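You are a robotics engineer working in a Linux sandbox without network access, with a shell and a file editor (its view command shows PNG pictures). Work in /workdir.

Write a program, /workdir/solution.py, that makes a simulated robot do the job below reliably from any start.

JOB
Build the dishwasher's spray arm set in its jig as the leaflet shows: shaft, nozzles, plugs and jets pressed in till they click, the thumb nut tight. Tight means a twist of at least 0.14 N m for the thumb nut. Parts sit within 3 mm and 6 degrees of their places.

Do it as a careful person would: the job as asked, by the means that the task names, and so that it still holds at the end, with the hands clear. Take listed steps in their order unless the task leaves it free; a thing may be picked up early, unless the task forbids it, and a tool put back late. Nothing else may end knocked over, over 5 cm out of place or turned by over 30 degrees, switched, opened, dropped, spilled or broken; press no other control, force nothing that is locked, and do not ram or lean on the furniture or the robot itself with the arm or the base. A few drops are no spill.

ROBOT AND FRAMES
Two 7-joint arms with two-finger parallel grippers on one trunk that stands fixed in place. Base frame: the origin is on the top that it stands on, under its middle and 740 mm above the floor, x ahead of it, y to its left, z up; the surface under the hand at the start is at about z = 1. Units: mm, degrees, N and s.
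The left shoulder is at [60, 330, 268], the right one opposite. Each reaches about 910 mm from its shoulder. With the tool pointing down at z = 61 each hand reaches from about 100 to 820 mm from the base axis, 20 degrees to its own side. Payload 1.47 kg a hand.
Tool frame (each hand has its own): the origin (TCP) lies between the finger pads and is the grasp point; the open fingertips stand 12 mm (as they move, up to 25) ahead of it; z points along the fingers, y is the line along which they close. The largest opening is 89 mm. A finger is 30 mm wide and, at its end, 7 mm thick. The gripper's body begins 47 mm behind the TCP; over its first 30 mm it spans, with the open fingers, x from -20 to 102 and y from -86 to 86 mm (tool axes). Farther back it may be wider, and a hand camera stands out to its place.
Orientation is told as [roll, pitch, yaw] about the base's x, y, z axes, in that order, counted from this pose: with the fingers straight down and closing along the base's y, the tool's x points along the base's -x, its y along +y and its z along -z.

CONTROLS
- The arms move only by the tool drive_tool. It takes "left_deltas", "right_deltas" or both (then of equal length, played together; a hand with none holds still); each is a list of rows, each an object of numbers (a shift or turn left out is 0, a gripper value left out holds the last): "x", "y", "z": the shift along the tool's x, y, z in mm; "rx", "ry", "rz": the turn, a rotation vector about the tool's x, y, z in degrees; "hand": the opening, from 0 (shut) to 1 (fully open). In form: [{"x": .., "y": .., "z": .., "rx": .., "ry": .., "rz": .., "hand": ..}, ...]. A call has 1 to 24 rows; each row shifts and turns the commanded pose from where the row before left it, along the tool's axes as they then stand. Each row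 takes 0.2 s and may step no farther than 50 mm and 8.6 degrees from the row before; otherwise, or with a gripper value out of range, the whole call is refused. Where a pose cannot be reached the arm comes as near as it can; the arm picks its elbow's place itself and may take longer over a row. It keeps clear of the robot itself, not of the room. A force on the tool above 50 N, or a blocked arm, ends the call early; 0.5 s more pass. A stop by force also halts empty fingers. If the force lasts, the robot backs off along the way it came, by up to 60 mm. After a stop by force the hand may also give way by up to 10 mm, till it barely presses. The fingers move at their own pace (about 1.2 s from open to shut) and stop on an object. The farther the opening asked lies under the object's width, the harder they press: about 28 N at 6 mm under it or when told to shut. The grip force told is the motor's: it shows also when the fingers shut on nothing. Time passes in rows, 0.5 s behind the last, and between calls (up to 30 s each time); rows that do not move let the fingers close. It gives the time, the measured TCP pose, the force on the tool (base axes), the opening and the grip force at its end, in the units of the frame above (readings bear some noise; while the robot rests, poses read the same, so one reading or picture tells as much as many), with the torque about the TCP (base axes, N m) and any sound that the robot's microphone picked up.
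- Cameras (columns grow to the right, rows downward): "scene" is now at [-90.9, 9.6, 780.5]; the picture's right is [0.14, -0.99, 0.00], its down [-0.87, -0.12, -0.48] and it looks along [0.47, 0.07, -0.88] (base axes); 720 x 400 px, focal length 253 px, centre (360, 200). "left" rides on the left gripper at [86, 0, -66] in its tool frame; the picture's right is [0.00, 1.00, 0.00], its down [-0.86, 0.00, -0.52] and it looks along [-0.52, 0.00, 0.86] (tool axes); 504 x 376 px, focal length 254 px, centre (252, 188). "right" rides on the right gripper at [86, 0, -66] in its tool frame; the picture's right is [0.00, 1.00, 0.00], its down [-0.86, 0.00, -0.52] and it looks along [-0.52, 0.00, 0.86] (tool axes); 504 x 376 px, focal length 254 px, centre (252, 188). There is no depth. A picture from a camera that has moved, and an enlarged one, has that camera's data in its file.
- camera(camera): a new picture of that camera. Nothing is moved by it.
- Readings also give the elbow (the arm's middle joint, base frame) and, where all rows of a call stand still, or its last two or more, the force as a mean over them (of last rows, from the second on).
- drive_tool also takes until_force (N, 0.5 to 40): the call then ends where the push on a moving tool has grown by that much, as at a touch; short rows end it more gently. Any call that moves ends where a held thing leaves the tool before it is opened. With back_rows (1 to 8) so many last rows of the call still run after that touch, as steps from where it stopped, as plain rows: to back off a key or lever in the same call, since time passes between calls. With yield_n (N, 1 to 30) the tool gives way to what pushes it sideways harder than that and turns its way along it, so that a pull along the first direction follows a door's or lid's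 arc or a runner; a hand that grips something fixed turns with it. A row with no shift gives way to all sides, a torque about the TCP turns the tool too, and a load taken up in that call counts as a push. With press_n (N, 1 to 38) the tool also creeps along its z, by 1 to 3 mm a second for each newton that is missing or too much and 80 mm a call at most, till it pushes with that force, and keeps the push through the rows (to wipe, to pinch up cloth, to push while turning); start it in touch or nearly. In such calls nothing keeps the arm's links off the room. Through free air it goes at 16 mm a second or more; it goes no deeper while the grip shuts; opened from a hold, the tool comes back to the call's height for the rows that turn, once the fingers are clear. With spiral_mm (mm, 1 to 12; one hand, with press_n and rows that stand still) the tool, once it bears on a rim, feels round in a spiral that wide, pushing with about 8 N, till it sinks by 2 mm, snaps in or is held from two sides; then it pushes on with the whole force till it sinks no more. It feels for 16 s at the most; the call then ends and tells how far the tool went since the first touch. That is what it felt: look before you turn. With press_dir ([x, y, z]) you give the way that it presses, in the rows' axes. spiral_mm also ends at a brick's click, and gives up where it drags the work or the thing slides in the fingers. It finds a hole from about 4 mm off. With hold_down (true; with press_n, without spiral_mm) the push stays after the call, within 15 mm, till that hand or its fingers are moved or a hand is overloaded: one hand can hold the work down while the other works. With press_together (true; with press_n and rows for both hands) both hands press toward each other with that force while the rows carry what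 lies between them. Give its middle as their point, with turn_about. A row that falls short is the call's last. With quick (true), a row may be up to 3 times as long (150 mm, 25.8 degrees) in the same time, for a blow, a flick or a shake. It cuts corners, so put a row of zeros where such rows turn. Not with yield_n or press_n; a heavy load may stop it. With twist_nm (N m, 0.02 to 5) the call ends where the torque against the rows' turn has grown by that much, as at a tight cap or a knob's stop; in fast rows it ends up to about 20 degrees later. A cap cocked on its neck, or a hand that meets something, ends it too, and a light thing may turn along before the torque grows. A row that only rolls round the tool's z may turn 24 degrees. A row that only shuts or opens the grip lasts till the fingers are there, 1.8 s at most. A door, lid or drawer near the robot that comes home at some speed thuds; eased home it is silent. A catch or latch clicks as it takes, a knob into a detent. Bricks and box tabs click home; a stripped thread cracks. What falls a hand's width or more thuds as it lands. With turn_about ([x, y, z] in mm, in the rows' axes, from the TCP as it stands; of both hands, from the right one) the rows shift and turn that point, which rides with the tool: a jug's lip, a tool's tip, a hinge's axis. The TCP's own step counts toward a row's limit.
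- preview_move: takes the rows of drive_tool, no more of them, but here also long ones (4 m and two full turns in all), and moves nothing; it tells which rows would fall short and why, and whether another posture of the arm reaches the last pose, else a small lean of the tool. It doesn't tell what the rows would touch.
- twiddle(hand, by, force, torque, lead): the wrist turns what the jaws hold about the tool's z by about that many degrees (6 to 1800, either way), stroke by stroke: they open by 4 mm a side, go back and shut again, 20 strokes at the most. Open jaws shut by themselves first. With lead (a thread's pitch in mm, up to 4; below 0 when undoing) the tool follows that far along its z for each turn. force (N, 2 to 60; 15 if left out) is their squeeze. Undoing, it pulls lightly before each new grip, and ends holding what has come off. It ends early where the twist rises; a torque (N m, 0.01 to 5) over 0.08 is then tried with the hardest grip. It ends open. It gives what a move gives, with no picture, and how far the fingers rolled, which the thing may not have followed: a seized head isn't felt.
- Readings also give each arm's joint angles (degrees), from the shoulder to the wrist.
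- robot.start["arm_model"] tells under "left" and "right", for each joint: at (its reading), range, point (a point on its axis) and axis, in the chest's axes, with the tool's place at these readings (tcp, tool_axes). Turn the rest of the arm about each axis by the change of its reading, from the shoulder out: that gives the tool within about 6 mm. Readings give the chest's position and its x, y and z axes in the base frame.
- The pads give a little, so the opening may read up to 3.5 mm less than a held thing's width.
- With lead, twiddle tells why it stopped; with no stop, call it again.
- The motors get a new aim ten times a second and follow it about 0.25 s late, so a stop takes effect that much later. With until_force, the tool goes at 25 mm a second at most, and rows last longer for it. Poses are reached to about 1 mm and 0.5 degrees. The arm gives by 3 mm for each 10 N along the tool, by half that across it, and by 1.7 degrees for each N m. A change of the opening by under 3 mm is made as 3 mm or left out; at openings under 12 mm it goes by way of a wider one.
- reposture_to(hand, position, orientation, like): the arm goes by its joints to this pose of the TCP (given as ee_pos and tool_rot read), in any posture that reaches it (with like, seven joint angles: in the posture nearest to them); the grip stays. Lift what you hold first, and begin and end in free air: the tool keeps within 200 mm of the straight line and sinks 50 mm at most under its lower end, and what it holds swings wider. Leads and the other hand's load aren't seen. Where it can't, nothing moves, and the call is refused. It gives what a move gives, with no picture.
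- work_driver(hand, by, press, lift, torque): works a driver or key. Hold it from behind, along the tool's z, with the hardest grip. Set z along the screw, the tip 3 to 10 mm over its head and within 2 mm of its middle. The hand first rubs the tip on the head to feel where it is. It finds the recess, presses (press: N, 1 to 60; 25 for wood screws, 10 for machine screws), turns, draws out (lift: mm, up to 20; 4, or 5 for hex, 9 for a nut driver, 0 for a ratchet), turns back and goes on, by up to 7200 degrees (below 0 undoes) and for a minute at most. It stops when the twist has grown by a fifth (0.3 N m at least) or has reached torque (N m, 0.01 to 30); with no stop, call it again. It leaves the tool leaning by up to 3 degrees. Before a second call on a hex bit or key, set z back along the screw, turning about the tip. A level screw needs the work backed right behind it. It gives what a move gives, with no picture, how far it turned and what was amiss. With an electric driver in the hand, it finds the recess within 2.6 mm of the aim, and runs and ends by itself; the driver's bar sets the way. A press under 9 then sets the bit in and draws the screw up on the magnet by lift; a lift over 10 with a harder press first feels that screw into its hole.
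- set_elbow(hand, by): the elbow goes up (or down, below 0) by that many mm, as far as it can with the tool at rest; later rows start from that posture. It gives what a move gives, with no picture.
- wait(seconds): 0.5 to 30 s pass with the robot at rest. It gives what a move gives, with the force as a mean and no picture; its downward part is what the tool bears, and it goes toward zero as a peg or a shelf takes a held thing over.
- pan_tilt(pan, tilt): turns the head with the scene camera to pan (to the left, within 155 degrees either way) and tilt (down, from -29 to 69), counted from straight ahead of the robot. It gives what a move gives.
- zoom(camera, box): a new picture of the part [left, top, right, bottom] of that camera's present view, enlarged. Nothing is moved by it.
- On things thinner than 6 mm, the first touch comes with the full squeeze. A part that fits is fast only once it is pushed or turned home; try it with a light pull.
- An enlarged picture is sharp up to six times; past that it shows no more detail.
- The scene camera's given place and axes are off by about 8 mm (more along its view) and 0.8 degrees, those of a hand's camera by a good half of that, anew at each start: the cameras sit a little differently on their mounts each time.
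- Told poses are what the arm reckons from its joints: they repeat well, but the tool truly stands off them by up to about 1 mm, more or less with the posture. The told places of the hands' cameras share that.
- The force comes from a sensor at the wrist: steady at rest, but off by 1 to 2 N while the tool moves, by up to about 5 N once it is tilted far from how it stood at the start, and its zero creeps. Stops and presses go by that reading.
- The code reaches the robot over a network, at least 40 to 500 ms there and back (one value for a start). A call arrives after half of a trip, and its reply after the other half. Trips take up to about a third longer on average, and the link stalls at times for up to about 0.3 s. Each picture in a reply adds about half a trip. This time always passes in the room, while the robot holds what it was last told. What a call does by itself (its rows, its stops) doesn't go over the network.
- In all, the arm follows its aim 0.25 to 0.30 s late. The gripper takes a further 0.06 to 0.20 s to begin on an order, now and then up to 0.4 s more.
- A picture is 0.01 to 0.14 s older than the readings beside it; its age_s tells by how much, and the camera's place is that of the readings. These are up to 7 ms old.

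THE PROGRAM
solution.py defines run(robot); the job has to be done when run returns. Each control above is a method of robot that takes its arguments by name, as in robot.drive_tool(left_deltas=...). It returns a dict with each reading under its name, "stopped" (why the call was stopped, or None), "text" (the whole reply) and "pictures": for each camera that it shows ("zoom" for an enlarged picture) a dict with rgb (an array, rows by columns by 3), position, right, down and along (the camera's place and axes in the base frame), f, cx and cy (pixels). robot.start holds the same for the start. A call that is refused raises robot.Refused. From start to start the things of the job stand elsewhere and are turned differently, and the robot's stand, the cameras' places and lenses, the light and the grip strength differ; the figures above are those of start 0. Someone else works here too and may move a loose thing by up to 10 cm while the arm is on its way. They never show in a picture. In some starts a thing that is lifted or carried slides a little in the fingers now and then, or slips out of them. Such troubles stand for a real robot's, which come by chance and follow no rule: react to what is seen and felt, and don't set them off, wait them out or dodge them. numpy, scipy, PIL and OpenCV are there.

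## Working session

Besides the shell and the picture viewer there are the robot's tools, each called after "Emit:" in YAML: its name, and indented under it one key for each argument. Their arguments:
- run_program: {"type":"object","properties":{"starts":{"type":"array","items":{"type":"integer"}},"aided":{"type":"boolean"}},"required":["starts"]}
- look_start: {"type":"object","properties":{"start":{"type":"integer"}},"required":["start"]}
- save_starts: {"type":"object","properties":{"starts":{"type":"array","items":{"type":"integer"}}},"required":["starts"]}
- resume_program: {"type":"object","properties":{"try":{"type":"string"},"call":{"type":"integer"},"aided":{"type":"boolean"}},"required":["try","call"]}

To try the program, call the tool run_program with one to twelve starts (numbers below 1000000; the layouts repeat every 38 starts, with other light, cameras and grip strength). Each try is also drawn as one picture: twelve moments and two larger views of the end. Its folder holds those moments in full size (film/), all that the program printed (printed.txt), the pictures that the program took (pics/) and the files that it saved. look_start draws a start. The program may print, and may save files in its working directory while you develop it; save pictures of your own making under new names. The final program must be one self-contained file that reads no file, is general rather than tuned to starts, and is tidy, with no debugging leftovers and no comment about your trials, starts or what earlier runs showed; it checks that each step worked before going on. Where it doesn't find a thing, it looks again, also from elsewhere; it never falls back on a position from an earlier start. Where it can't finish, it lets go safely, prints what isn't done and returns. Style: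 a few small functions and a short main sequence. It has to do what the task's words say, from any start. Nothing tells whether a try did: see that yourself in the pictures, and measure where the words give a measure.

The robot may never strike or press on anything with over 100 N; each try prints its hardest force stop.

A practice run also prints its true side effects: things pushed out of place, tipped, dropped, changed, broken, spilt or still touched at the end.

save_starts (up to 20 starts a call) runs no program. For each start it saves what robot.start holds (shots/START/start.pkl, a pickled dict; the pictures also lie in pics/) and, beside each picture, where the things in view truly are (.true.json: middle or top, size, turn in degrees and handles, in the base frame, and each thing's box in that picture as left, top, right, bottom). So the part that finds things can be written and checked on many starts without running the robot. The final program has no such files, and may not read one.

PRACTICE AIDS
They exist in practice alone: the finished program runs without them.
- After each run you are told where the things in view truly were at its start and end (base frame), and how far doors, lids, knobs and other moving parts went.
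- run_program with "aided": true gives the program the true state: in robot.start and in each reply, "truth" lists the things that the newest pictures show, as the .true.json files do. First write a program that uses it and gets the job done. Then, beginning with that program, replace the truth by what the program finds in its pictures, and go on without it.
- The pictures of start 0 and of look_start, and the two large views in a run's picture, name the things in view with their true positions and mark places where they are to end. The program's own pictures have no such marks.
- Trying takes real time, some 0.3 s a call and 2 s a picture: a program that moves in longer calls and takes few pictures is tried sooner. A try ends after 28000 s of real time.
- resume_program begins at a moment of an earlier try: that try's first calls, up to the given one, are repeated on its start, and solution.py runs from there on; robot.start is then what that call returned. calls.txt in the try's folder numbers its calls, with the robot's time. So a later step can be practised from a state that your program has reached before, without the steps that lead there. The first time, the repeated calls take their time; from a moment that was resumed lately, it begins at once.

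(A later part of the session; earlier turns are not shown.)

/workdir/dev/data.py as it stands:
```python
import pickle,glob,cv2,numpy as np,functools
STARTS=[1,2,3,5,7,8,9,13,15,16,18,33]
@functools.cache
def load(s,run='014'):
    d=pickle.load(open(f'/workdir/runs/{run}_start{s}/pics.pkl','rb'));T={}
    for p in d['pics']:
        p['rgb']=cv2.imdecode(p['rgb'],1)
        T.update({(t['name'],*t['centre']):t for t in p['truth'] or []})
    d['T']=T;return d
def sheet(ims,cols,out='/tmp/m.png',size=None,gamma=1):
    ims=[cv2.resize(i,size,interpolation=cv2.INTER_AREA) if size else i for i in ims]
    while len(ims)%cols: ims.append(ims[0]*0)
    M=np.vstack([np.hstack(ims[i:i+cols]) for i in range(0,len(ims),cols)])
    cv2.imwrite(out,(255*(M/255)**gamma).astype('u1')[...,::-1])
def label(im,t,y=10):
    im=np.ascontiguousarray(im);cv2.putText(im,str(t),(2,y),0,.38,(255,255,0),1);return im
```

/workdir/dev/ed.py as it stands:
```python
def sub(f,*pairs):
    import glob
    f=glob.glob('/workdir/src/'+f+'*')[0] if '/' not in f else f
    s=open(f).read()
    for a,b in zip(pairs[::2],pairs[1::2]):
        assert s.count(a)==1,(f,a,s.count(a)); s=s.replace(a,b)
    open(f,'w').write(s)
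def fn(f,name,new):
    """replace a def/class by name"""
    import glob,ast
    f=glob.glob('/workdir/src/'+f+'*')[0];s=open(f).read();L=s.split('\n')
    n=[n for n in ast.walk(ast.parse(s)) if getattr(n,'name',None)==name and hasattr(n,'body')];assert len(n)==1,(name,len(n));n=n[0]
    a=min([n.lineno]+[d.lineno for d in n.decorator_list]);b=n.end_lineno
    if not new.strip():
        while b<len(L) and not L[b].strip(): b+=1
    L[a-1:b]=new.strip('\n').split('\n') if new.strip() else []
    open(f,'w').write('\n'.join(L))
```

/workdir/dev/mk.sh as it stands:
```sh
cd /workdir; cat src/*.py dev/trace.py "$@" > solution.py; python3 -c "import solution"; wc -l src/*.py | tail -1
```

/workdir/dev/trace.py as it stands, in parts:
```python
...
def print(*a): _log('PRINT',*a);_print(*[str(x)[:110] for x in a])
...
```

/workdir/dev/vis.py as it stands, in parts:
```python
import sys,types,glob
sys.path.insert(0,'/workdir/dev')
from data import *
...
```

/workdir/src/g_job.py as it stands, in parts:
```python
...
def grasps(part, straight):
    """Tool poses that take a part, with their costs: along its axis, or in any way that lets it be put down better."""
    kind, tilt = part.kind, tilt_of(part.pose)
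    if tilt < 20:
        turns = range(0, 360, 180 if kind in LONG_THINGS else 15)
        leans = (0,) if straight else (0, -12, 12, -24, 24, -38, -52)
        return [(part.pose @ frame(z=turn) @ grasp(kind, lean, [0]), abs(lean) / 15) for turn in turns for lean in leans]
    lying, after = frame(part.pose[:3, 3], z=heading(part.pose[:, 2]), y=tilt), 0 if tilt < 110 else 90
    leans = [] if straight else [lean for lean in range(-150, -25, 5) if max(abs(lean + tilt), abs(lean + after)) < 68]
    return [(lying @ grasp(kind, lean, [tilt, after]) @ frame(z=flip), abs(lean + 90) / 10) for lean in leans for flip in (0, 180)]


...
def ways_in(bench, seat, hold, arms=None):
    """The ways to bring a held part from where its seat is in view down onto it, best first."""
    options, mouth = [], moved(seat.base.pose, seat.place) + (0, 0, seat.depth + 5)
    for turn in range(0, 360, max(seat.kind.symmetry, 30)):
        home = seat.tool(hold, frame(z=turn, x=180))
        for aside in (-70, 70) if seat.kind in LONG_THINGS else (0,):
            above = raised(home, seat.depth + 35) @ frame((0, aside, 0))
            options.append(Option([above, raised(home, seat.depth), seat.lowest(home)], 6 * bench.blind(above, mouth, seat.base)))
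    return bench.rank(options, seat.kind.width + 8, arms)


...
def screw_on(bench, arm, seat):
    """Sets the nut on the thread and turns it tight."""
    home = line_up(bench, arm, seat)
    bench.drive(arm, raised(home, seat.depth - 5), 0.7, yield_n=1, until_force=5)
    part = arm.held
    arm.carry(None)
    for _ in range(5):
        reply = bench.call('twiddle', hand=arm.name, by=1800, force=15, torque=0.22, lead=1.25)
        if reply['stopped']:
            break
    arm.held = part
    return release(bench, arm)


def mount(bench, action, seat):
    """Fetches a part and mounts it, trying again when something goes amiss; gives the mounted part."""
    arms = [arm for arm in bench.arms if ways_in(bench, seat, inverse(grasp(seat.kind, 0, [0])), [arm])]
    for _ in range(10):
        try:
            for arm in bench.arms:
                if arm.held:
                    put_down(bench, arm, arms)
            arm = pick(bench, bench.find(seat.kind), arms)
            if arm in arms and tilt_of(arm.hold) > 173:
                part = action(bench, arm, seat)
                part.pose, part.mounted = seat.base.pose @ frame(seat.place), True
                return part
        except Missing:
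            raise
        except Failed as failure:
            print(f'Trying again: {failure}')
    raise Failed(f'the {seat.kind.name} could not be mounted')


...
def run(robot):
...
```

```bash
cd /workdir && cut -c1-260 runs/016_start0/log.txt | head -75
```

```text
   0    0.0 cal left 0.96 [ 0.4 -0.6 13.9] r[-0.   0.   0.1]
   0    0.0 cal right 0.96 [ 3.2 -4.3  8.9] r[ 0.   0.  -0.1]
  21   14.0 scan left [289. 512. 238.] pics 15 nozzle holder[378 448  18]t0 nozzle[230 410  13]t0 plug[540 551  11]t0 nozzle[304 519  13]t0 nozzle[302 354  13]t0 plug[495 496  13]t0 nozzle[516 350  13]t0
  35   59.6 scan left [245. -87. 238.] pics 13 jet holder[ 377 -263   18]t0 bush[ 249 -133    7]t0 sleeve[ 158 -114   12]t1 jet[138  44  10]t0 jet[ 437 -126   12]t0 thumb nut[117  -6   8]t1
  48   97.8 scan left [ 550. -154.  240.] pics 12 bush[518   7   7]t0 seal ring[ 529 -314    4]t1 shaft[ 493 -188   17]t1 jet[ 399 -174   12]t0 jet[ 548 -124   10]t0
  54  135.3 scan left [576. 553. 238.] pics 4 nozzle[604 412  11]t0
  59  153.3 scan left [391. 152. 238.] pics 4 wash arm[276 103  22]t0 rinse arm[462 132  18]t0
  63  175.7 scan right [130. 140. 238.] pics 2 nozzle[108 242  11]t0
  69  185.7 scan left [124. 593. 238.] pics 4
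  72  196.6 scan left [431. 400. 240.] pics 2
  72  196.6 MOUNT shaft (0, 0, 14)
  74  204.8       drive r  [ 212.2 -329.9  459.6] [ -0.1 -29.9 179.9] F [-0.3 -0.1  0.4] w 26.0 
  77  208.8   refresh right True shaft[ 494 -187   17]t1 [0.6 1.2 0. ]
  79  213.9       drive r {'until_force': 8} [ 494.8 -186.2  106.5] [  -0.1   -0.6 -161.2] F [-0.2  0.   0.4] w 26.0 
  80  215.6       drive r  [ 494.6 -186.2  106.7] [  -0.1   -0.6 -161.2] F [-0.2  0.3  0.4] w 12.0 
  84  221.5   hold 0.55 [-0.1 -0.1  0.5] r[ 0.  -0.9  0.7] at [ -0.1   0.2 105.2]
  84  221.5   locate 0.6 [ 1.5  1.2 -0.2] r[0.  0.  0.2] at [369.4 129.2  13.8]
  86  225.7   home [368.8 127.7 119.1] now [368.5 128.1 134.9]
  87  231.4       drive r {'yield_n': 1, 'until_force': 8} [369.2 128.1 120. ] [  -0.2    0.6 -118.9] F [-0.1 -0.2  2.1] w 12.0 
  88  237.1       drive r {'yield_n': 1, 'until_force': 30} [368.9 129.4 108.7] [   0.     1.8 -119. ] F [ 1.   0.5 18.4] w 12.0 heard: snap
  89  239.7       drive r  [368.9 129.4 108.5] [   0.     1.8 -119. ] F [-0.3  0.1  0.4] w 20.4 
  90  241.2 MOUNT seal ring (0, 0, 20)
  91  243.6       drive r  [365.  123.7 153.7] [  -0.1    0.7 -119. ] F [-0.1  0.2  0.4] w 42.3 
  95  249.1   refresh right True seal ring[ 529 -312    4]t1 [0.4 1.8 0. ]
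  97  253.7       drive r {'until_force': 8} [ 529.4 -311.8   26.9] [  0.   -1.5 -90.6] F [-0.2  0.1  0.4] w 42.3 
  98  255.2       drive r  [ 529.5 -311.8   27.4] [  0.5  -1.4 -90.1] F [0.7 0.5 1.2] w 27.2 
 102  260.6   hold 0.73 [-0.8  0.3  0.7] r[-0.  -0.4  0. ] at [-0.9 -0.2 28.1]
 102  260.6   locate 0.4 [0.9 0.2 0. ] r[ 0.  0. -0.] at [370.4 129.4  33.8]
 104  264.2   home [369.7 129.8  62. ] now [369.6 129.3 167.4]
 105  268.1       drive r {'yield_n': 1, 'until_force': 8} [369.9 129.7 144.5] [  0.6   0.4 -30.3] F [-0.2 -1.6  0.7] w 27.2 
 106  272.4       drive r {'yield_n': 2, 'until_force': 8} [370.  129.9  94.9] [  0.5   0.4 -30.8] F [ 0.3 -2.   1.8] w 28.0 
 107  273.9       drive r  [369.9 130.2  93.8] [  0.4   0.4 -30.8] F [-0.1  0.   0.2] w 36.1 
 108  275.3 MOUNT bush (0, 0, 28)
 109  277.9       drive r  [369.4 129.5 154.4] [  0.5   0.4 -30.8] F [0.  0.1 0. ] w 39.2 
 112  281.3   refresh right True bush[518  10   7]t0 [-0.6  3.2  0. ]
 114  285.9       drive r {'until_force': 8} [517.5  10.4  29.6] [0.2 0.2 0.5] F [-0.3  0.   0.2] w 39.2 
 115  287.6       drive r  [517.6  10.4  29.8] [0.2 0.2 0.5] F [-0.3  0.   0.4] w 24.1 
 119  293.3   hold 0.64 [-0.   0.1  0.5] r[0.  0.2 0. ] at [-0.1 -0.1 28.3]
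 119  293.3   locate 0.38 [0.4 0.7 0. ] r[ 0.  0. -0.] at [370.7 130.1  41.9]
 121  297.5   home [370.5 130.2  70.2] now [370.6 129.8 167.7]
 122  301.6       drive r {'yield_n': 1, 'until_force': 8} [369.8 130.  144.8] [-0.4  0.2 -0.5] F [-2.3  0.4  0.4] w 24.1 
 123  305.9       drive r {'yield_n': 2, 'until_force': 8} [369.6 130.   95. ] [ 0.1  0.  -0.4] F [-3.7  0.3  1.5] w 24.1 
 124  307.7       drive r  [370.6 130.2  94.3] [ 0.2 -0.5 -0.4] F [ 0.  -0.1  0.3] w 31.9 
 125  309.2 MOUNT wash arm (0, 0, 38)
 126  311.2       drive r  [370.1 129.8 154.2] [ 0.2 -0.5 -0.4] F [-0.1  0.2  0.2] w 64.1 
 129  314.0   refresh right True wash arm[273 103  22]t0 [-2.6 -0.9 -0.4]
 131  318.8       drive r {'until_force': 8} [273.5 102.9  42.1] [0.  0.  2.7] F [-0.1  0.1  1.5] w 64.1 stopped in row 10 (right hand): FORCE
 132  320.3       drive r  [273.7 104.   43.5] [0.1 0.  2.7] F [-0.5 -0.2  3.8] w 57.7 
 133  321.6 PRINT Trying again: the fingers missed the wash arm
 134  324.0       drive r  [273.1 101.   86.9] [0.  0.  2.7] F [-0.2  0.   0. ] w 88.5 
 142  326.0 scan right [289.  93. 239.] pics 7 wash arm[273 104  22]t0
 143  344.6       drive r  [289.3  93.1 238.9] [-0.1 31.  -0.2] F [-0.3  0.   0.1] w 64.4 
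 146  348.0   refresh right True wash arm[273 102  22]t0 [-0.1 -1.5 -0.4]
 148  352.8       drive r {'until_force': 8} [273.1 103.5  42.5] [0.  0.  2.6] F [-0.1  0.3  1.6] w 63.3 stopped in row 10 (right hand): FORCE
 149  354.6       drive r  [273.1 103.4  43.7] [0.  0.  2.6] F [-0.6  0.6  3.4] w 56.8 
 150  355.9 PRINT Trying again: the fingers missed the wash arm
 151  358.2       drive r  [272.9 101.9  86.3] [0.  0.  3.1] F [-0.1  0.1  0.1] w 88.8 
 160  359.9 scan right [324.  93. 239.] pics 8 wash arm[274 103  22]t0
 161  381.8       drive r  [323.9  93.3 238.9] [ -0.1  31.  -30. ] F [-0.4 -0.1  0.2] w 63.6 
 164  384.9   refresh right True wash arm[273 102  22]t0 [-1.  -0.8 -0.3]
 166  389.8       drive r {'until_force': 8} [273.5 102.9  42.1] [0.  0.  2.8] F [-0.2 -0.1  2. ] w 64.1 stopped in row 10 (right hand): FORCE
 167  391.2       drive r  [273.6 103.   43.6] [0.  0.  2.5] F [-0.5 -0.3  3.3] w 57.1 
 168  392.5 PRINT Trying again: the fingers missed the wash arm
 169  395.0       drive r  [273.1 102.   86.4] [0.  0.  2.5] F [-0.2  0.1  0.1] w 88.8 
 176  396.8 scan right [310.  79. 239.] pics 6 wash arm[275 102  22]t0
 177  414.9       drive r  [309.8  79.3 239.1] [  0.   30.8 -59.8] F [-0.2  0.1  0.2] w 64.1 
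 180  418.0   refresh right True wash arm[273 102  22]t0 [-1.5  0.2 -0.3]
 182  422.9       drive r {'until_force': 8} [273.2 102.6  42.1] [0.  0.  2.6] F [0.  0.5 1. ] w 64.1 stopped in row 10 (right hand): FORCE
 183  424.8       drive r  [273.3 103.   43.7] [0.  0.  2.6] F [0.1 0.7 2.8] w 56.8 
 184  426.1 PRINT Trying again: the fingers missed the wash arm
 185  428.5       drive r  [273.7 101.9  86.5] [0.  0.  2.9] F [-0.2  0.2  0. ] w 88.8 
 190  430.7 scan right [270.  34. 239.] pics 4 wash arm[274 101  22]t0
 191  443.1       drive r  [270.1  33.8 238.7] [ -0.2  31.  -90.2] F [-0.2  0.3  0.3] w 64.1 
 194  446.7   refresh right True wash arm[273 102  22]t0 [-0.8  1.2 -0.4]
 196  451.6       drive r {'until_force': 8} [273.3 103.9  42.1] [0.2 0.1 2.3] F [-0.7  0.7  1.5] w 64.1 stopped in row 10 (right hand): FORCE
```

```bash
cd /workdir && python3 - <<'E'
import sys;sys.path.insert(0,'/workdir/dev')
from ed import *
sub('g_','turns = range(0, 360, 180 if','turns = range(-90, 270, 180 if','for turn in range(0, 360, max(seat','for turn in range(-90, 270, max(seat','for _ in range(10):\n        try','for _ in range(5):\n        try')
E
sh dev/mk.sh
```

```text
 1250 total
```

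Emit:
run_program:
  starts: [0,1,2,4,13,18]
  aided: true

```text
start 0: the program ran to its end; ended at 663 s after 321 calls; force stops 0; side effects: arm nozzle is still touched; picture: runs/017_start0/film.png
truly, at the start (base frame, mm): seal ring middle [529.0, -311.0, 6.0], turned 58.0 degrees; bearing bush middle [518.0, 10.0, 7.0], turned 95.0 degrees; bearing bush middle [251.0, -132.0, 7.0], turned 85.0 degrees; spacer sleeve middle [159.0, -113.0, 12.0], turned -77.0 degrees; wash arm middle [274.0, 103.0, 12.0], turned -88.0 degrees; rinse arm middle [461.0, 132.0, 10.0], turned -94.0 degrees; arm shaft middle [494.0, -186.0, 64.0], turned 48.0 degrees; flush plug middle [498.0, 498.0, 13.0], turned -82.0 degrees; flush plug middle [541.0, 553.0, 13.0], turned 170.0 degrees; wash nozzle middle [303.0, 355.0, 13.0], turned -81.0 degrees; wash nozzle middle [518.0, 351.0, 13.0], turned 98.0 degrees; wash nozzle middle [305.0, 521.0, 13.0], turned -53.0 degrees; wash nozzle middle [603.0, 411.0, 11.0], turned 142.0 degrees; rinse jet middle [440.0, -124.0, 13.0], turned 57.0 degrees; rinse jet middle [399.0, -172.0, 13.0], turned -16.0 degrees; rinse jet middle [548.0, -122.0, 11.0], turned 82.0 degrees
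truly, at the end (base frame, mm): bearing bush middle [251.0, -132.0, 7.0], turned 85.0 degrees; spacer sleeve middle [159.0, -113.0, 12.0], turned -77.0 degrees; wash arm middle [369.0, 130.0, 62.0], turned -90.0 degrees; rinse arm middle [461.0, 132.0, 10.0], turned -94.0 degrees; arm shaft middle [370.0, 130.0, 76.0], turned 90.0 degrees; flush plug middle [368.0, -37.0, 75.0], turned -159.0 degrees; flush plug middle [370.0, 297.0, 75.0], turned 125.0 degrees; wash nozzle middle [368.0, 85.0, 76.0], turned -172.0 degrees; wash nozzle middle [369.0, 45.0, 75.0], turned 36.0 degrees; wash nozzle middle [199.0, 330.0, 440.0], turned -142.0 degrees; wash nozzle middle [305.0, 521.0, 13.0], turned -53.0 degrees; wash nozzle middle [603.0, 411.0, 11.0], turned 142.0 degrees; thumb nut middle [117.0, -4.0, 9.0], turned -114.0 degrees
Trying again: the shaft is not where it was seen, or out of reach
Trying again: a move was refused: it found no way there; nothing moved
Trying again: a move was refused: it found no way there; nothing moved
Trying again: a move was refused: it found no way there; nothing moved
Trying again: a move was refused: it found no way there; nothing moved
Trying again: a move was refused: it found no way there; nothing moved
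Not done: the nozzle could not be mounted
real 991 cpu 185 calls 321

start 1: the program ran to its end; ended at 539 s after 282 calls; force stops 0; side effects: arm nozzle is still touched; picture: runs/017_start1/film.png
truly, at the start (base frame, mm): seal ring middle [412.0, -45.0, 6.0], turned -88.0 degrees; bearing bush middle [593.0, -80.0, 5.0], turned 72.0 degrees; bearing bush middle [494.0, -72.0, 7.0], turned -78.0 degrees; spacer sleeve middle [556.0, -227.0, 12.0], turned -26.0 degrees; wash arm middle [215.0, 260.0, 12.0], turned -71.0 degrees; rinse arm middle [455.0, 209.0, 10.0], turned -92.0 degrees; arm shaft middle [106.0, -102.0, 62.0], turned 121.0 degrees; flush plug middle [511.0, 486.0, 13.0], turned 68.0 degrees; flush plug middle [542.0, 591.0, 13.0], turned -157.0 degrees; wash nozzle middle [425.0, 476.0, 13.0], turned -172.0 degrees; wash nozzle middle [441.0, 676.0, 11.0], turned 137.0 degrees; wash nozzle middle [503.0, 427.0, 13.0], turned -2.0 degrees; rinse jet middle [494.0, -200.0, 11.0], turned 77.0 degrees; rinse jet middle [315.0, -94.0, 13.0], turned -39.0 degrees; rinse jet middle [579.0, -166.0, 11.0], turned -23.0 degrees; rinse jet middle [226.0, -55.0, 13.0], turned 68.0 degrees
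truly, at the end (base frame, mm): bearing bush middle [593.0, -80.0, 5.0], turned 72.0 degrees; spacer sleeve middle [556.0, -227.0, 12.0], turned -26.0 degrees; wash arm middle [370.0, 229.0, 62.0], turned -90.0 degrees; rinse arm middle [455.0, 209.0, 10.0], turned -92.0 degrees; arm shaft middle [370.0, 230.0, 76.0], turned 179.0 degrees; flush plug middle [370.0, 62.0, 75.0], turned 38.0 degrees; flush plug middle [370.0, 396.0, 75.0], turned -143.0 degrees; wash nozzle middle [205.0, 672.0, 8.0], turned 151.0 degrees; wash nozzle middle [370.0, 314.0, 75.0], turned -32.0 degrees; wash nozzle middle [370.0, 184.0, 75.0], turned 173.0 degrees; wash nozzle middle [202.0, 330.0, 437.0], turned -50.0 degrees; wash nozzle middle [370.0, 274.0, 75.0], turned -29.0 degrees; wash nozzle middle [370.0, 145.0, 75.0], turned 149.0 degrees; rinse jet middle [494.0, -200.0, 11.0], turned 77.0 degrees; rinse jet middle [315.0, -94.0, 13.0], turned -39.0 degrees; rinse jet middle [226.0, -55.0, 13.0], turned 68.0 degrees
Trying again: the nozzle is not where it was seen, or out of reach
Trying again: no arm reaches there
Trying again: no arm reaches there
Not done: the nozzle could not be mounted
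real 902 cpu 149 calls 282

start 2: the program ran to its end; ended at 237 s after 119 calls; force stops 0; side effects: arm shaft is still touched; picture: runs/017_start2/film.png
truly, at the start (base frame, mm): seal ring middle [218.0, -20.0, 6.0], turned -76.0 degrees; bearing bush middle [622.0, 51.0, 5.0], turned -67.0 degrees; bearing bush middle [462.0, -116.0, 7.0], turned -53.0 degrees; spacer sleeve middle [272.0, 24.0, 14.0], turned 100.0 degrees; wash arm middle [284.0, 303.0, 12.0], turned -90.0 degrees; rinse arm middle [471.0, 343.0, 10.0], turned 92.0 degrees; arm shaft middle [133.0, 209.0, 62.0], turned 111.0 degrees; flush plug middle [297.0, 619.0, 13.0], turned 63.0 degrees; flush plug middle [134.0, 568.0, 11.0], turned -113.0 degrees; wash nozzle middle [134.0, 492.0, 11.0], turned -142.0 degrees; wash nozzle middle [195.0, 557.0, 11.0], turned 61.0 degrees; wash nozzle middle [225.0, 431.0, 13.0], turned -48.0 degrees; wash nozzle middle [348.0, 794.0, 8.0], turned 173.0 degrees; wash nozzle middle [265.0, 582.0, 13.0], turned 113.0 degrees; wash nozzle middle [534.0, 634.0, 13.0], turned -134.0 degrees; rinse jet middle [191.0, -44.0, 7.0], turned -100.0 degrees
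truly, at the end (base frame, mm): seal ring middle [218.0, -20.0, 6.0], turned -76.0 degrees; bearing bush middle [622.0, 51.0, 5.0], turned -67.0 degrees; bearing bush middle [462.0, -116.0, 7.0], turned -53.0 degrees; spacer sleeve middle [272.0, 24.0, 14.0], turned 100.0 degrees; wash arm middle [284.0, 303.0, 12.0], turned -90.0 degrees; rinse arm middle [471.0, 343.0, 10.0], turned 92.0 degrees; arm shaft middle [132.0, 209.0, 147.0], turned 111.0 degrees; flush plug middle [297.0, 619.0, 13.0], turned 63.0 degrees; wash nozzle middle [195.0, 557.0, 11.0], turned 61.0 degrees; wash nozzle middle [225.0, 431.0, 13.0], turned -48.0 degrees; wash nozzle middle [348.0, 794.0, 8.0], turned 173.0 degrees; wash nozzle middle [265.0, 582.0, 13.0], turned 113.0 degrees; wash nozzle middle [534.0, 634.0, 13.0], turned -134.0 degrees; rinse jet middle [191.0, -44.0, 7.0], turned -100.0 degrees; rinse jet middle [149.0, 36.0, 11.0], turned -162.0 degrees; thumb nut middle [515.0, -67.0, 11.0], turned -85.0 degrees
Trying again: a move was refused: it found no way there; nothing moved
Trying again: a move was refused: it found no way there; nothing moved
Trying again: a move was refused: it found no way there; nothing moved
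Trying again: a move was refused: it found no way there; nothing moved
Trying again: a move was refused: it found no way there; nothing moved
Not done: the shaft could not be mounted
^^^^^^^^
  File "solution.py", line 349, in travel
    self.swing(arm, posture)
    ~~~~~~~~~~^^^^^^^^^^^^^^
  File "solution.py", line 332, in swing
    self.swing(arm, (arm.q + q) / 2)
    ~~~~~~~~~~^^^^^^^^^^^^^^^^^^^^^^
  File "solution.py", line 340, in swing
    raise NoWay(f'a move was refused: {refusal}') from None
<run_path>.NoWay: a move was refused: it found no way there; nothing moved

real 486 cpu 132 calls 119

start 4: the program ran to its end; ended at 520 s after 289 calls; force stops 0; side effects: arm nozzle is still touched; picture: runs/017_start4/film.png
truly, at the start (base frame, mm): seal ring middle [238.0, -69.0, 6.0], turned 110.0 degrees; bearing bush middle [441.0, -197.0, 7.0], turned 51.0 degrees; spacer sleeve middle [568.0, -135.0, 12.0], turned 80.0 degrees; wash arm middle [240.0, 172.0, 12.0], turned -97.0 degrees; rinse arm middle [508.0, 75.0, 10.0], turned -87.0 degrees; arm shaft middle [655.0, -154.0, 62.0], turned -163.0 degrees; flush plug middle [378.0, 519.0, 13.0], turned 170.0 degrees; flush plug middle [627.0, 422.0, 11.0], turned 72.0 degrees; wash nozzle middle [438.0, 366.0, 13.0], turned -105.0 degrees; wash nozzle middle [454.0, 263.0, 13.0], turned 129.0 degrees; wash nozzle middle [505.0, 468.0, 13.0], turned 4.0 degrees; wash nozzle middle [471.0, 583.0, 11.0], turned -148.0 degrees; rinse jet middle [539.0, -207.0, 13.0], turned 4.0 degrees; thumb nut middle [124.0, -195.0, 9.0], turned 70.0 degrees; nozzle holder middle [379.0, 450.0, 10.0], turned -90.0 degrees; leaflet middle [646.0, 130.0, 133.0], turned -90.0 degrees
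truly, at the end (base frame, mm): bearing bush middle [441.0, -197.0, 7.0], turned 51.0 degrees; spacer sleeve middle [568.0, -135.0, 12.0], turned 80.0 degrees; wash arm middle [370.0, 129.0, 62.0], turned -90.0 degrees; rinse arm middle [508.0, 75.0, 10.0], turned -87.0 degrees; arm shaft middle [370.0, 130.0, 76.0], turned -91.0 degrees; flush plug middle [369.0, 296.0, 75.0], turned 140.0 degrees; flush plug middle [370.0, -38.0, 75.0], turned 74.0 degrees; wash nozzle middle [370.0, 174.0, 75.0], turned -164.0 degrees; wash nozzle middle [370.0, 84.0, 75.0], turned 41.0 degrees; wash nozzle middle [390.0, 530.0, 222.0], turned -81.0 degrees; wash nozzle middle [505.0, 468.0, 13.0], turned 4.0 degrees; wash nozzle middle [471.0, 583.0, 11.0], turned -148.0 degrees; wash nozzle middle [172.0, 418.0, 11.0], turned -176.0 degrees; thumb nut middle [124.0, -195.0, 9.0], turned 70.0 degrees; nozzle holder middle [379.0, 450.0, 10.0], turned -90.0 degrees
Trying again: the fingers missed the nozzle
Trying again: a move was refused: it found no way there; nothing moved
Trying again: a move was refused: it found no way there; nothing moved
Trying again: a move was refused: it found no way there; nothing moved
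Trying again: a move was refused: it found no way there; nothing moved
Not done: the nozzle could not be mounted
^^^^^^^^
  File "solution.py", line 349, in travel
    self.swing(arm, posture)
    ~~~~~~~~~~^^^^^^^^^^^^^^
  File "solution.py", line 332, in swing
    self.swing(arm, (arm.q + q) / 2)
    ~~~~~~~~~~^^^^^^^^^^^^^^^^^^^^^^
  File "solution.py", line 340, in swing
    raise NoWay(f'a move was refused: {refusal}') from None
<run_path>.NoWay: a move was refused: it found no way there; nothing moved

real 886 cpu 172 calls 289

start 13: the program ran to its end; ended at 711 s after 363 calls; force stops 0; side effects: none; picture: runs/017_start13/film.png
truly, at the start (base frame, mm): seal ring middle [120.0, -187.0, 4.0], turned 14.0 degrees; bearing bush middle [416.0, -406.0, 7.0], turned 74.0 degrees; bearing bush middle [275.0, -284.0, 7.0], turned -77.0 degrees; spacer sleeve middle [108.0, -70.0, 12.0], turned 80.0 degrees; wash arm middle [227.0, 50.0, 12.0], turned -88.0 degrees; rinse arm middle [401.0, -4.0, 10.0], turned -88.0 degrees; arm shaft middle [229.0, -231.0, 64.0], turned 178.0 degrees; flush plug middle [201.0, 281.0, 13.0], turned -145.0 degrees; flush plug middle [562.0, 343.0, 11.0], turned -83.0 degrees; wash nozzle middle [474.0, 470.0, 11.0], turned -145.0 degrees; wash nozzle middle [511.0, 345.0, 8.0], turned 89.0 degrees; wash nozzle middle [480.0, 292.0, 13.0], turned 126.0 degrees; wash nozzle middle [442.0, 275.0, 13.0], turned 20.0 degrees; wash nozzle middle [560.0, 427.0, 11.0], turned 135.0 degrees; wash nozzle middle [148.0, 333.0, 11.0], turned -144.0 degrees; rinse jet middle [340.0, -255.0, 13.0], turned -126.0 degrees
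truly, at the end (base frame, mm): bearing bush middle [416.0, -406.0, 7.0], turned 74.0 degrees; spacer sleeve middle [108.0, -70.0, 12.0], turned 80.0 degrees; wash arm middle [320.0, 30.0, 62.0], turned -90.0 degrees; rinse arm middle [401.0, -4.0, 10.0], turned -88.0 degrees; arm shaft middle [320.0, 30.0, 76.0], turned 179.0 degrees; flush plug middle [320.0, 197.0, 75.0], turned -145.0 degrees; flush plug middle [320.0, -137.0, 75.0], turned -142.0 degrees; wash nozzle middle [320.0, 75.0, 75.0], turned 139.0 degrees; wash nozzle middle [511.0, 345.0, 8.0], turned 89.0 degrees; wash nozzle middle [320.0, -15.0, 75.0], turned 66.0 degrees; wash nozzle middle [320.0, 115.0, 75.0], turned -24.0 degrees; wash nozzle middle [320.0, -55.0, 75.0], turned 75.0 degrees; rinse jet middle [374.0, -403.0, 7.0], turned -124.0 degrees; thumb nut middle [209.0, -293.0, 11.0], turned -86.0 degrees
Trying again: the shaft is not where it was seen, or out of reach
Trying again: the fingers missed the seal ring
Trying again: the fingers missed the plug
Trying again: the nozzle is not where it was seen, or out of reach
Trying again: the fingers missed the nozzle
Trying again: the nozzle is not where it was seen, or out of reach
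Trying again: the nozzle is not where it was seen, or out of reach
Trying again: the nozzle is not where it was seen, or out of reach
Trying again: the nozzle is not where it was seen, or out of reach
Trying again: the nozzle is not where it was seen, or out of reach
Trying again: the nozzle is not where it was seen, or out of reach
Not done: the nozzle could not be mounted
real 1167 cpu 274 calls 363

start 18: the program ran to its end; ended at 430 s after 208 calls; force stops 0; side effects: arm plug is still touched; picture: runs/017_start18/film.png
truly, at the start (base frame, mm): seal ring middle [635.0, -173.0, 4.0], turned -78.0 degrees; bearing bush middle [148.0, -236.0, 5.0], turned 130.0 degrees; bearing bush middle [443.0, -127.0, 7.0], turned -89.0 degrees; spacer sleeve middle [238.0, -163.0, 14.0], turned 136.0 degrees; wash arm middle [266.0, 160.0, 12.0], turned 95.0 degrees; rinse arm middle [468.0, 214.0, 10.0], turned 90.0 degrees; arm shaft middle [591.0, -91.0, 62.0], turned 29.0 degrees; flush plug middle [172.0, 393.0, 11.0], turned 125.0 degrees; wash nozzle middle [613.0, 431.0, 11.0], turned -165.0 degrees; wash nozzle middle [515.0, 610.0, 11.0], turned -177.0 degrees; wash nozzle middle [518.0, 533.0, 13.0], turned 145.0 degrees; wash nozzle middle [337.0, 601.0, 13.0], turned -142.0 degrees; wash nozzle middle [399.0, 593.0, 13.0], turned 146.0 degrees; rinse jet middle [446.0, -64.0, 13.0], turned 178.0 degrees; rinse jet middle [324.0, -103.0, 13.0], turned -35.0 degrees; thumb nut middle [527.0, -87.0, 11.0], turned -72.0 degrees
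truly, at the end (base frame, mm): bearing bush middle [148.0, -236.0, 5.0], turned 130.0 degrees; spacer sleeve middle [238.0, -163.0, 14.0], turned 136.0 degrees; wash arm middle [370.0, 180.0, 62.0], turned 90.0 degrees; rinse arm middle [468.0, 214.0, 10.0], turned 90.0 degrees; arm shaft middle [370.0, 180.0, 76.0], turned 91.0 degrees; flush plug middle [198.0, 330.0, 439.0], turned 94.0 degrees; flush plug middle [172.0, 393.0, 11.0], turned 125.0 degrees; wash nozzle middle [613.0, 431.0, 11.0], turned -165.0 degrees; wash nozzle middle [515.0, 610.0, 11.0], turned -177.0 degrees; wash nozzle middle [518.0, 533.0, 13.0], turned 145.0 degrees; wash nozzle middle [337.0, 601.0, 13.0], turned -142.0 degrees; wash nozzle middle [399.0, 593.0, 13.0], turned 146.0 degrees; thumb nut middle [527.0, -87.0, 11.0], turned -72.0 degrees
Trying again: a move was refused: it found no way there; nothing moved
Trying again: a move was refused: it found no way there; nothing moved
Trying again: a move was refused: it found no way there; nothing moved
Trying again: a move was refused: it found no way there; nothing moved
Trying again: a move was refused: it found no way there; nothing moved
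Not done: the plug could not be mounted
real 726 cpu 160 calls 208
```

```bash
cd /workdir; grep -v "w [0-9.]* $" runs/017_start0/log.txt | sed -n '/MOUNT wash/,$p' | cut -c1-200 | awk '!/REFUSED/ || c++<3' | head -50; cat > dev/rec.py <<'E'
import sys;sys.path.insert(0,'/workdir/dev')
import pickle,cv2,numpy as np,glob
from data import sheet,label
np.set_printoptions(suppress=True,precision=1,linewidth=220)
def rec(run):
    return pickle.load(open(glob.glob(f'/workdir/runs/{run.replace("_","_start")}/rec.pkl')[0],'rb'))
def img(R,i):
    p=list(R[i][2]['pictures'].values())[0];return cv2.imdecode(p['rgb'],1)
E
cat > /tmp/r1.py <<'E'
import sys;sys.path.insert(0,'/workdir/dev')
from rec import *
for run in('017_0','017_2','017_4','017_18','017_1','017_13'):
    st,R=rec(run);last=st;seen=set()
    for i,(n,k,r) in enumerate(R):
        if isinstance(r,str):
            h=k['hand'];key=tuple(last[h+'_joint angles'])
            if key not in seen: print(run,i,h,'from',last[h+'_ee_pos'],last[h+'_joint angles'],'to',np.array(k['position']),np.array(k['like']),r[:30])
            seen.add(key)
        elif 'left_ee_pos' in r: last=r
E
python3 /tmp/r1.py
```

```text
 138  336.6 MOUNT wash arm (0, 0, 38)
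 143  344.6   refresh right True wash arm[274 102  22]t0 [-1.  -1.  -0.2]
 150  356.2   hold 0.81 [ 0.4 -0.2  1.1] r[-0.  -0.2 -0.2] at [-0.4 -0.1 33. ]
 151  356.2   locate 0.51 [-0.8 -0.4  0. ] r[0. 0. 0.] at [369.9 129.7  51.9]
 153  360.6   home [369.9 129.9  84.8] now [369.8 130.2 173.4]
 157  372.5 MOUNT plug (0, -167, np.float64(12.0))
 162  381.7   refresh left True plug[499 499  13]t0 [1.9 2.4 0. ]
 170  396.5   hold 0.47 [-0.9  0.3  1.1] r[ 0.  -0.7  0. ] at [-1.5 -0.  36.7]
 170  396.5   locate 0.81 [ 0.2  0.  -0. ] r[0.  0.  0.1] at [369.7 -37.3  63.8]
 172  400.5   home [370.4 -38.4 100.6] now [369.4 -38.4 111.7]
 174  410.9       drive l {'yield_n': 1, 'until_force': 30} [370.4 -39.1  97.4] [ -0.5   0.9 119.7] F [-0.7  2.  34.2] w 20.7 heard: snap
 176  414.4 MOUNT plug (0, 167, np.float64(12.0))
 182  423.9   refresh left True plug[542 553  11]t0 [-0.3  1.8  0. ]
 190  438.3   hold 0.53 [-1.6  0.8  0.2] r[-0.  -1.8 -0. ] at [-1.9  0.  35.3]
 190  438.3   locate 0.82 [ 0.8  0.6 -0.2] r[ 0.   0.  -0.4] at [370.5 297.3  63.7]
 192  441.8   home [371.1 296.9  99. ] now [370.8 297.3 109.1]
 194  451.0       drive l {'yield_n': 1, 'until_force': 30} [371.9 296.7  97.6] [  0.    0.1 150.8] F [-1.6  0.5  4.5] w 21.3 stopped in row 20 (left hand): FORCE
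 195  456.3       drive l {'press_n': 28, 'spiral_mm': 2} [368.5 296.1  96.9] [  0.    0.  150.7] F [-0.1  0.1  2. ] w 20.7 the left tool went since the first touch: [-3.3, -0.7, -0.6] | heard: snap |
 197  459.5 MOUNT nozzle (0, -45, np.float64(12.0))
 201  467.8   refresh left True nozzle[303 356  13]t0 [-0.5  1.8  0. ]
 210  483.9   hold 0.57 [-0.8  0.   0.6] r[-0.  -0.4  0. ] at [-0.6  0.1 36.7]
 210  483.9   locate 0.74 [ 0.2 -0.2 -0. ] r[ 0.  0. -0.] at [369.   85.   63.6]
 212  487.4   home [369.   85.4 100.3] now [369.   85.5 111.5]
 213  491.5       drive l {'yield_n': 1, 'until_force': 8} [369.4  85.2 105.7] [   0.6    0.3 -119.6] F [-0.2  0.4  2.2] w 16.0 stopped in row 17 (left hand): FORCE
 214  497.2       drive l {'yield_n': 1, 'until_force': 30} [369.4  84.7  97.4] [   1.1    0.3 -119.4] F [ 0.4  0.4 27.8] w 16.0 heard: snap
 216  501.7 MOUNT nozzle (0, 45, np.float64(12.0))
 223  517.4   refresh right True nozzle[107 242  11]t0 [-2.4 -1.4  0. ]
 227  526.4   PUTDOWN right nozzle 24
 230  535.5       drive r {'until_force': 3} [249.6  59.8  34.8] [  0.5 -24.5 -89.9] F [-0.1  0.4  0.3] w 16.0 stopped in row 11 (right hand): FORCE
 236  543.3   refresh right True nozzle[250  52  13]t0 [ 0.  -0.2  0.1]
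 244  557.1   hold 0.68 [-0.3  0.2  0.4] r[-0.1 -0.7 -0. ] at [-0.1  0.  35.4]
 244  557.1   locate 0.78 [-0.5  0.6 -0.1] r[0.  0.  0.1] at [369.3 175.6  63.5]
 246  560.5   home [369.2 175.3  98.9] now [369.1 175.7 109.4]
 247  564.7       drive r {'yield_n': 1, 'until_force': 8} [369.2 175.6 104.6] [   0.     0.6 -120.8] F [0.  0.4 2.1] w 15.7 stopped in row 17 (right hand): FORCE
 248  570.4       drive r {'yield_n': 1, 'until_force': 30} [369.3 175.2  98.1] [  -0.1    1.9 -120.8] F [ 1.   2.  20.9] w 15.7 heard: snap
 250  574.2 MOUNT nozzle (0, -85, np.float64(12.0))
 256  585.5   refresh left True nozzle[517 352  13]t0 [-1.1  2.4  0. ]
 263  597.9   hold 0.54 [-0.8 -0.   0.6] r[ 0.  -0.8 -0. ] at [-1.   0.1 36. ]
 263  597.9   locate 0.71 [ 0.4  0.5 -0.1] r[0.  0.  0.2] at [368.8  46.1  63.4]
 265  602.2   home [368.8  46.5  99.5] now [368.8  45.8 110.1]
 266  606.1       drive l {'yield_n': 1, 'until_force': 8} [368.8  45.9 104.5] [ -0.2   1.1 -90.2] F [ 0.   0.4 -0.5] w 16.0 stopped in row 16 (left hand): FORCE
 267  611.8       drive l {'yield_n': 1, 'until_force': 30} [370.1  45.3  97. ] [  0.1   0.2 -90.3] F [ 1.  -0.7 24.9] w 16.0 heard: snap
 269  616.0 MOUNT nozzle (0, 85, np.float64(12.0))
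 274  625.4   refresh left True nozzle[231 412  13]t0 [-0.1  2.1  0. ]
 279  633.8    REFUSED reposture_to it found no way there; nothing moved
 280  633.8    REFUSED reposture_to it found no way there; nothing moved
 281  633.8    REFUSED reposture_to it found no way there; nothing moved
 286  633.8 PRINT Trying again: a move was refused: it found no way there; nothing moved
 286  633.8   PUTDOWN left nozzle 0
 294  633.8 PRINT Trying again: a move was refused: it found no way there; nothing moved
017_0 278 left from [230.4, 411.0, 97.5] [48.1, -28.5, -56.5, 156.7, 145.9, -45.4, -69.9] to [503.5 326.7 216.4] [ 34.6 -24.5 -28.7 154.7  72.9   1.  -39.9] it found no way there; nothing
017_2 78 left from [129.4, 208.1, 190.2] [105.6, -40.9, -24.6, 155.3, 161.5, -63.9, -63.9] to [442.5 113.3 310.3] [ 53.1 -34.3 -12.2 154.6  80.7  -5.1 -31.5] it found no way there; nothing
017_4 246 left from [211.7, 442.9, 183.4] [1.4, -39.1, -27.2, 153.2, 162.0, -53.2, -29.2] to [109.2 438.8  90.5] [-19.  -33.4 -30.  168.8 156.3 -43.2 -12. ] it found no way there; nothing
017_4 254 left from [107.5, 438.1, 95.3] [0.8, -45.3, -40.8, 171.1, 144.2, -52.1, -66.7] to [513.9 387.3 247. ] [ 21.4 -23.7 -20.1 152.8  72.2  -2.4 -27.2] it found no way there; nothing
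017_4 263 left from [374.3, 524.4, 196.3] [17.3, -34.7, -30.7, 158.0, 107.8, -23.4, -48.2] to [547.1 261.  314.2] [ 33.  -24.3 -20.3 144.9  72.2   6.1 -30.7] it found no way there; nothing
017_4 269 left from [374.9, 525.1, 240.7] [26.2, -40.8, -35.3, 149.9, 117.9, -35.0, -60.9] to [500.5 205.8 277.4] [ 38.7 -27.9 -16.6 154.3  59.4   0.5 -19.2] it found no way there; nothing
017_18 154 left from [388.5, 599.8, 250.4] [-22.7, -29.3, -11.8, 152.8, 123.6, 4.0, -23.1] to [124.4 425.7  91. ] [-27.8 -29.1 -18.2 168.  166.5 -40.8 -33.4] it found no way there; nothing
017_18 156 left from [401.9, 645.7, 345.0] [-49.8, -29.2, 2.2, 160.8, -15.7, -17.9, -2.4] to [124.4 425.7  91. ] [ -81.4  -28.7   16.6  167.9 -168.   -40.5   29.2] it found no way there; nothing
017_18 165 left from [122.8, 426.6, 62.9] [14.2, -39.5, -45.9, 174.3, 138.6, -43.7, -66.9] to [516.7 320.3 210.8] [ 30.3 -19.  -23.3 152.3  69.3   2.2 -40.7] it found no way there; nothing
017_13 260 right from [399.2, -21.3, 337.7] [37.9, 10.9, 0.5, 84.0, 7.0, 101.7, 36.1] to [164.2 334.1  88.9] [78.6 51.8 -2.1 63.  14.3 68.5 71.6] it found no way there; nothing
```

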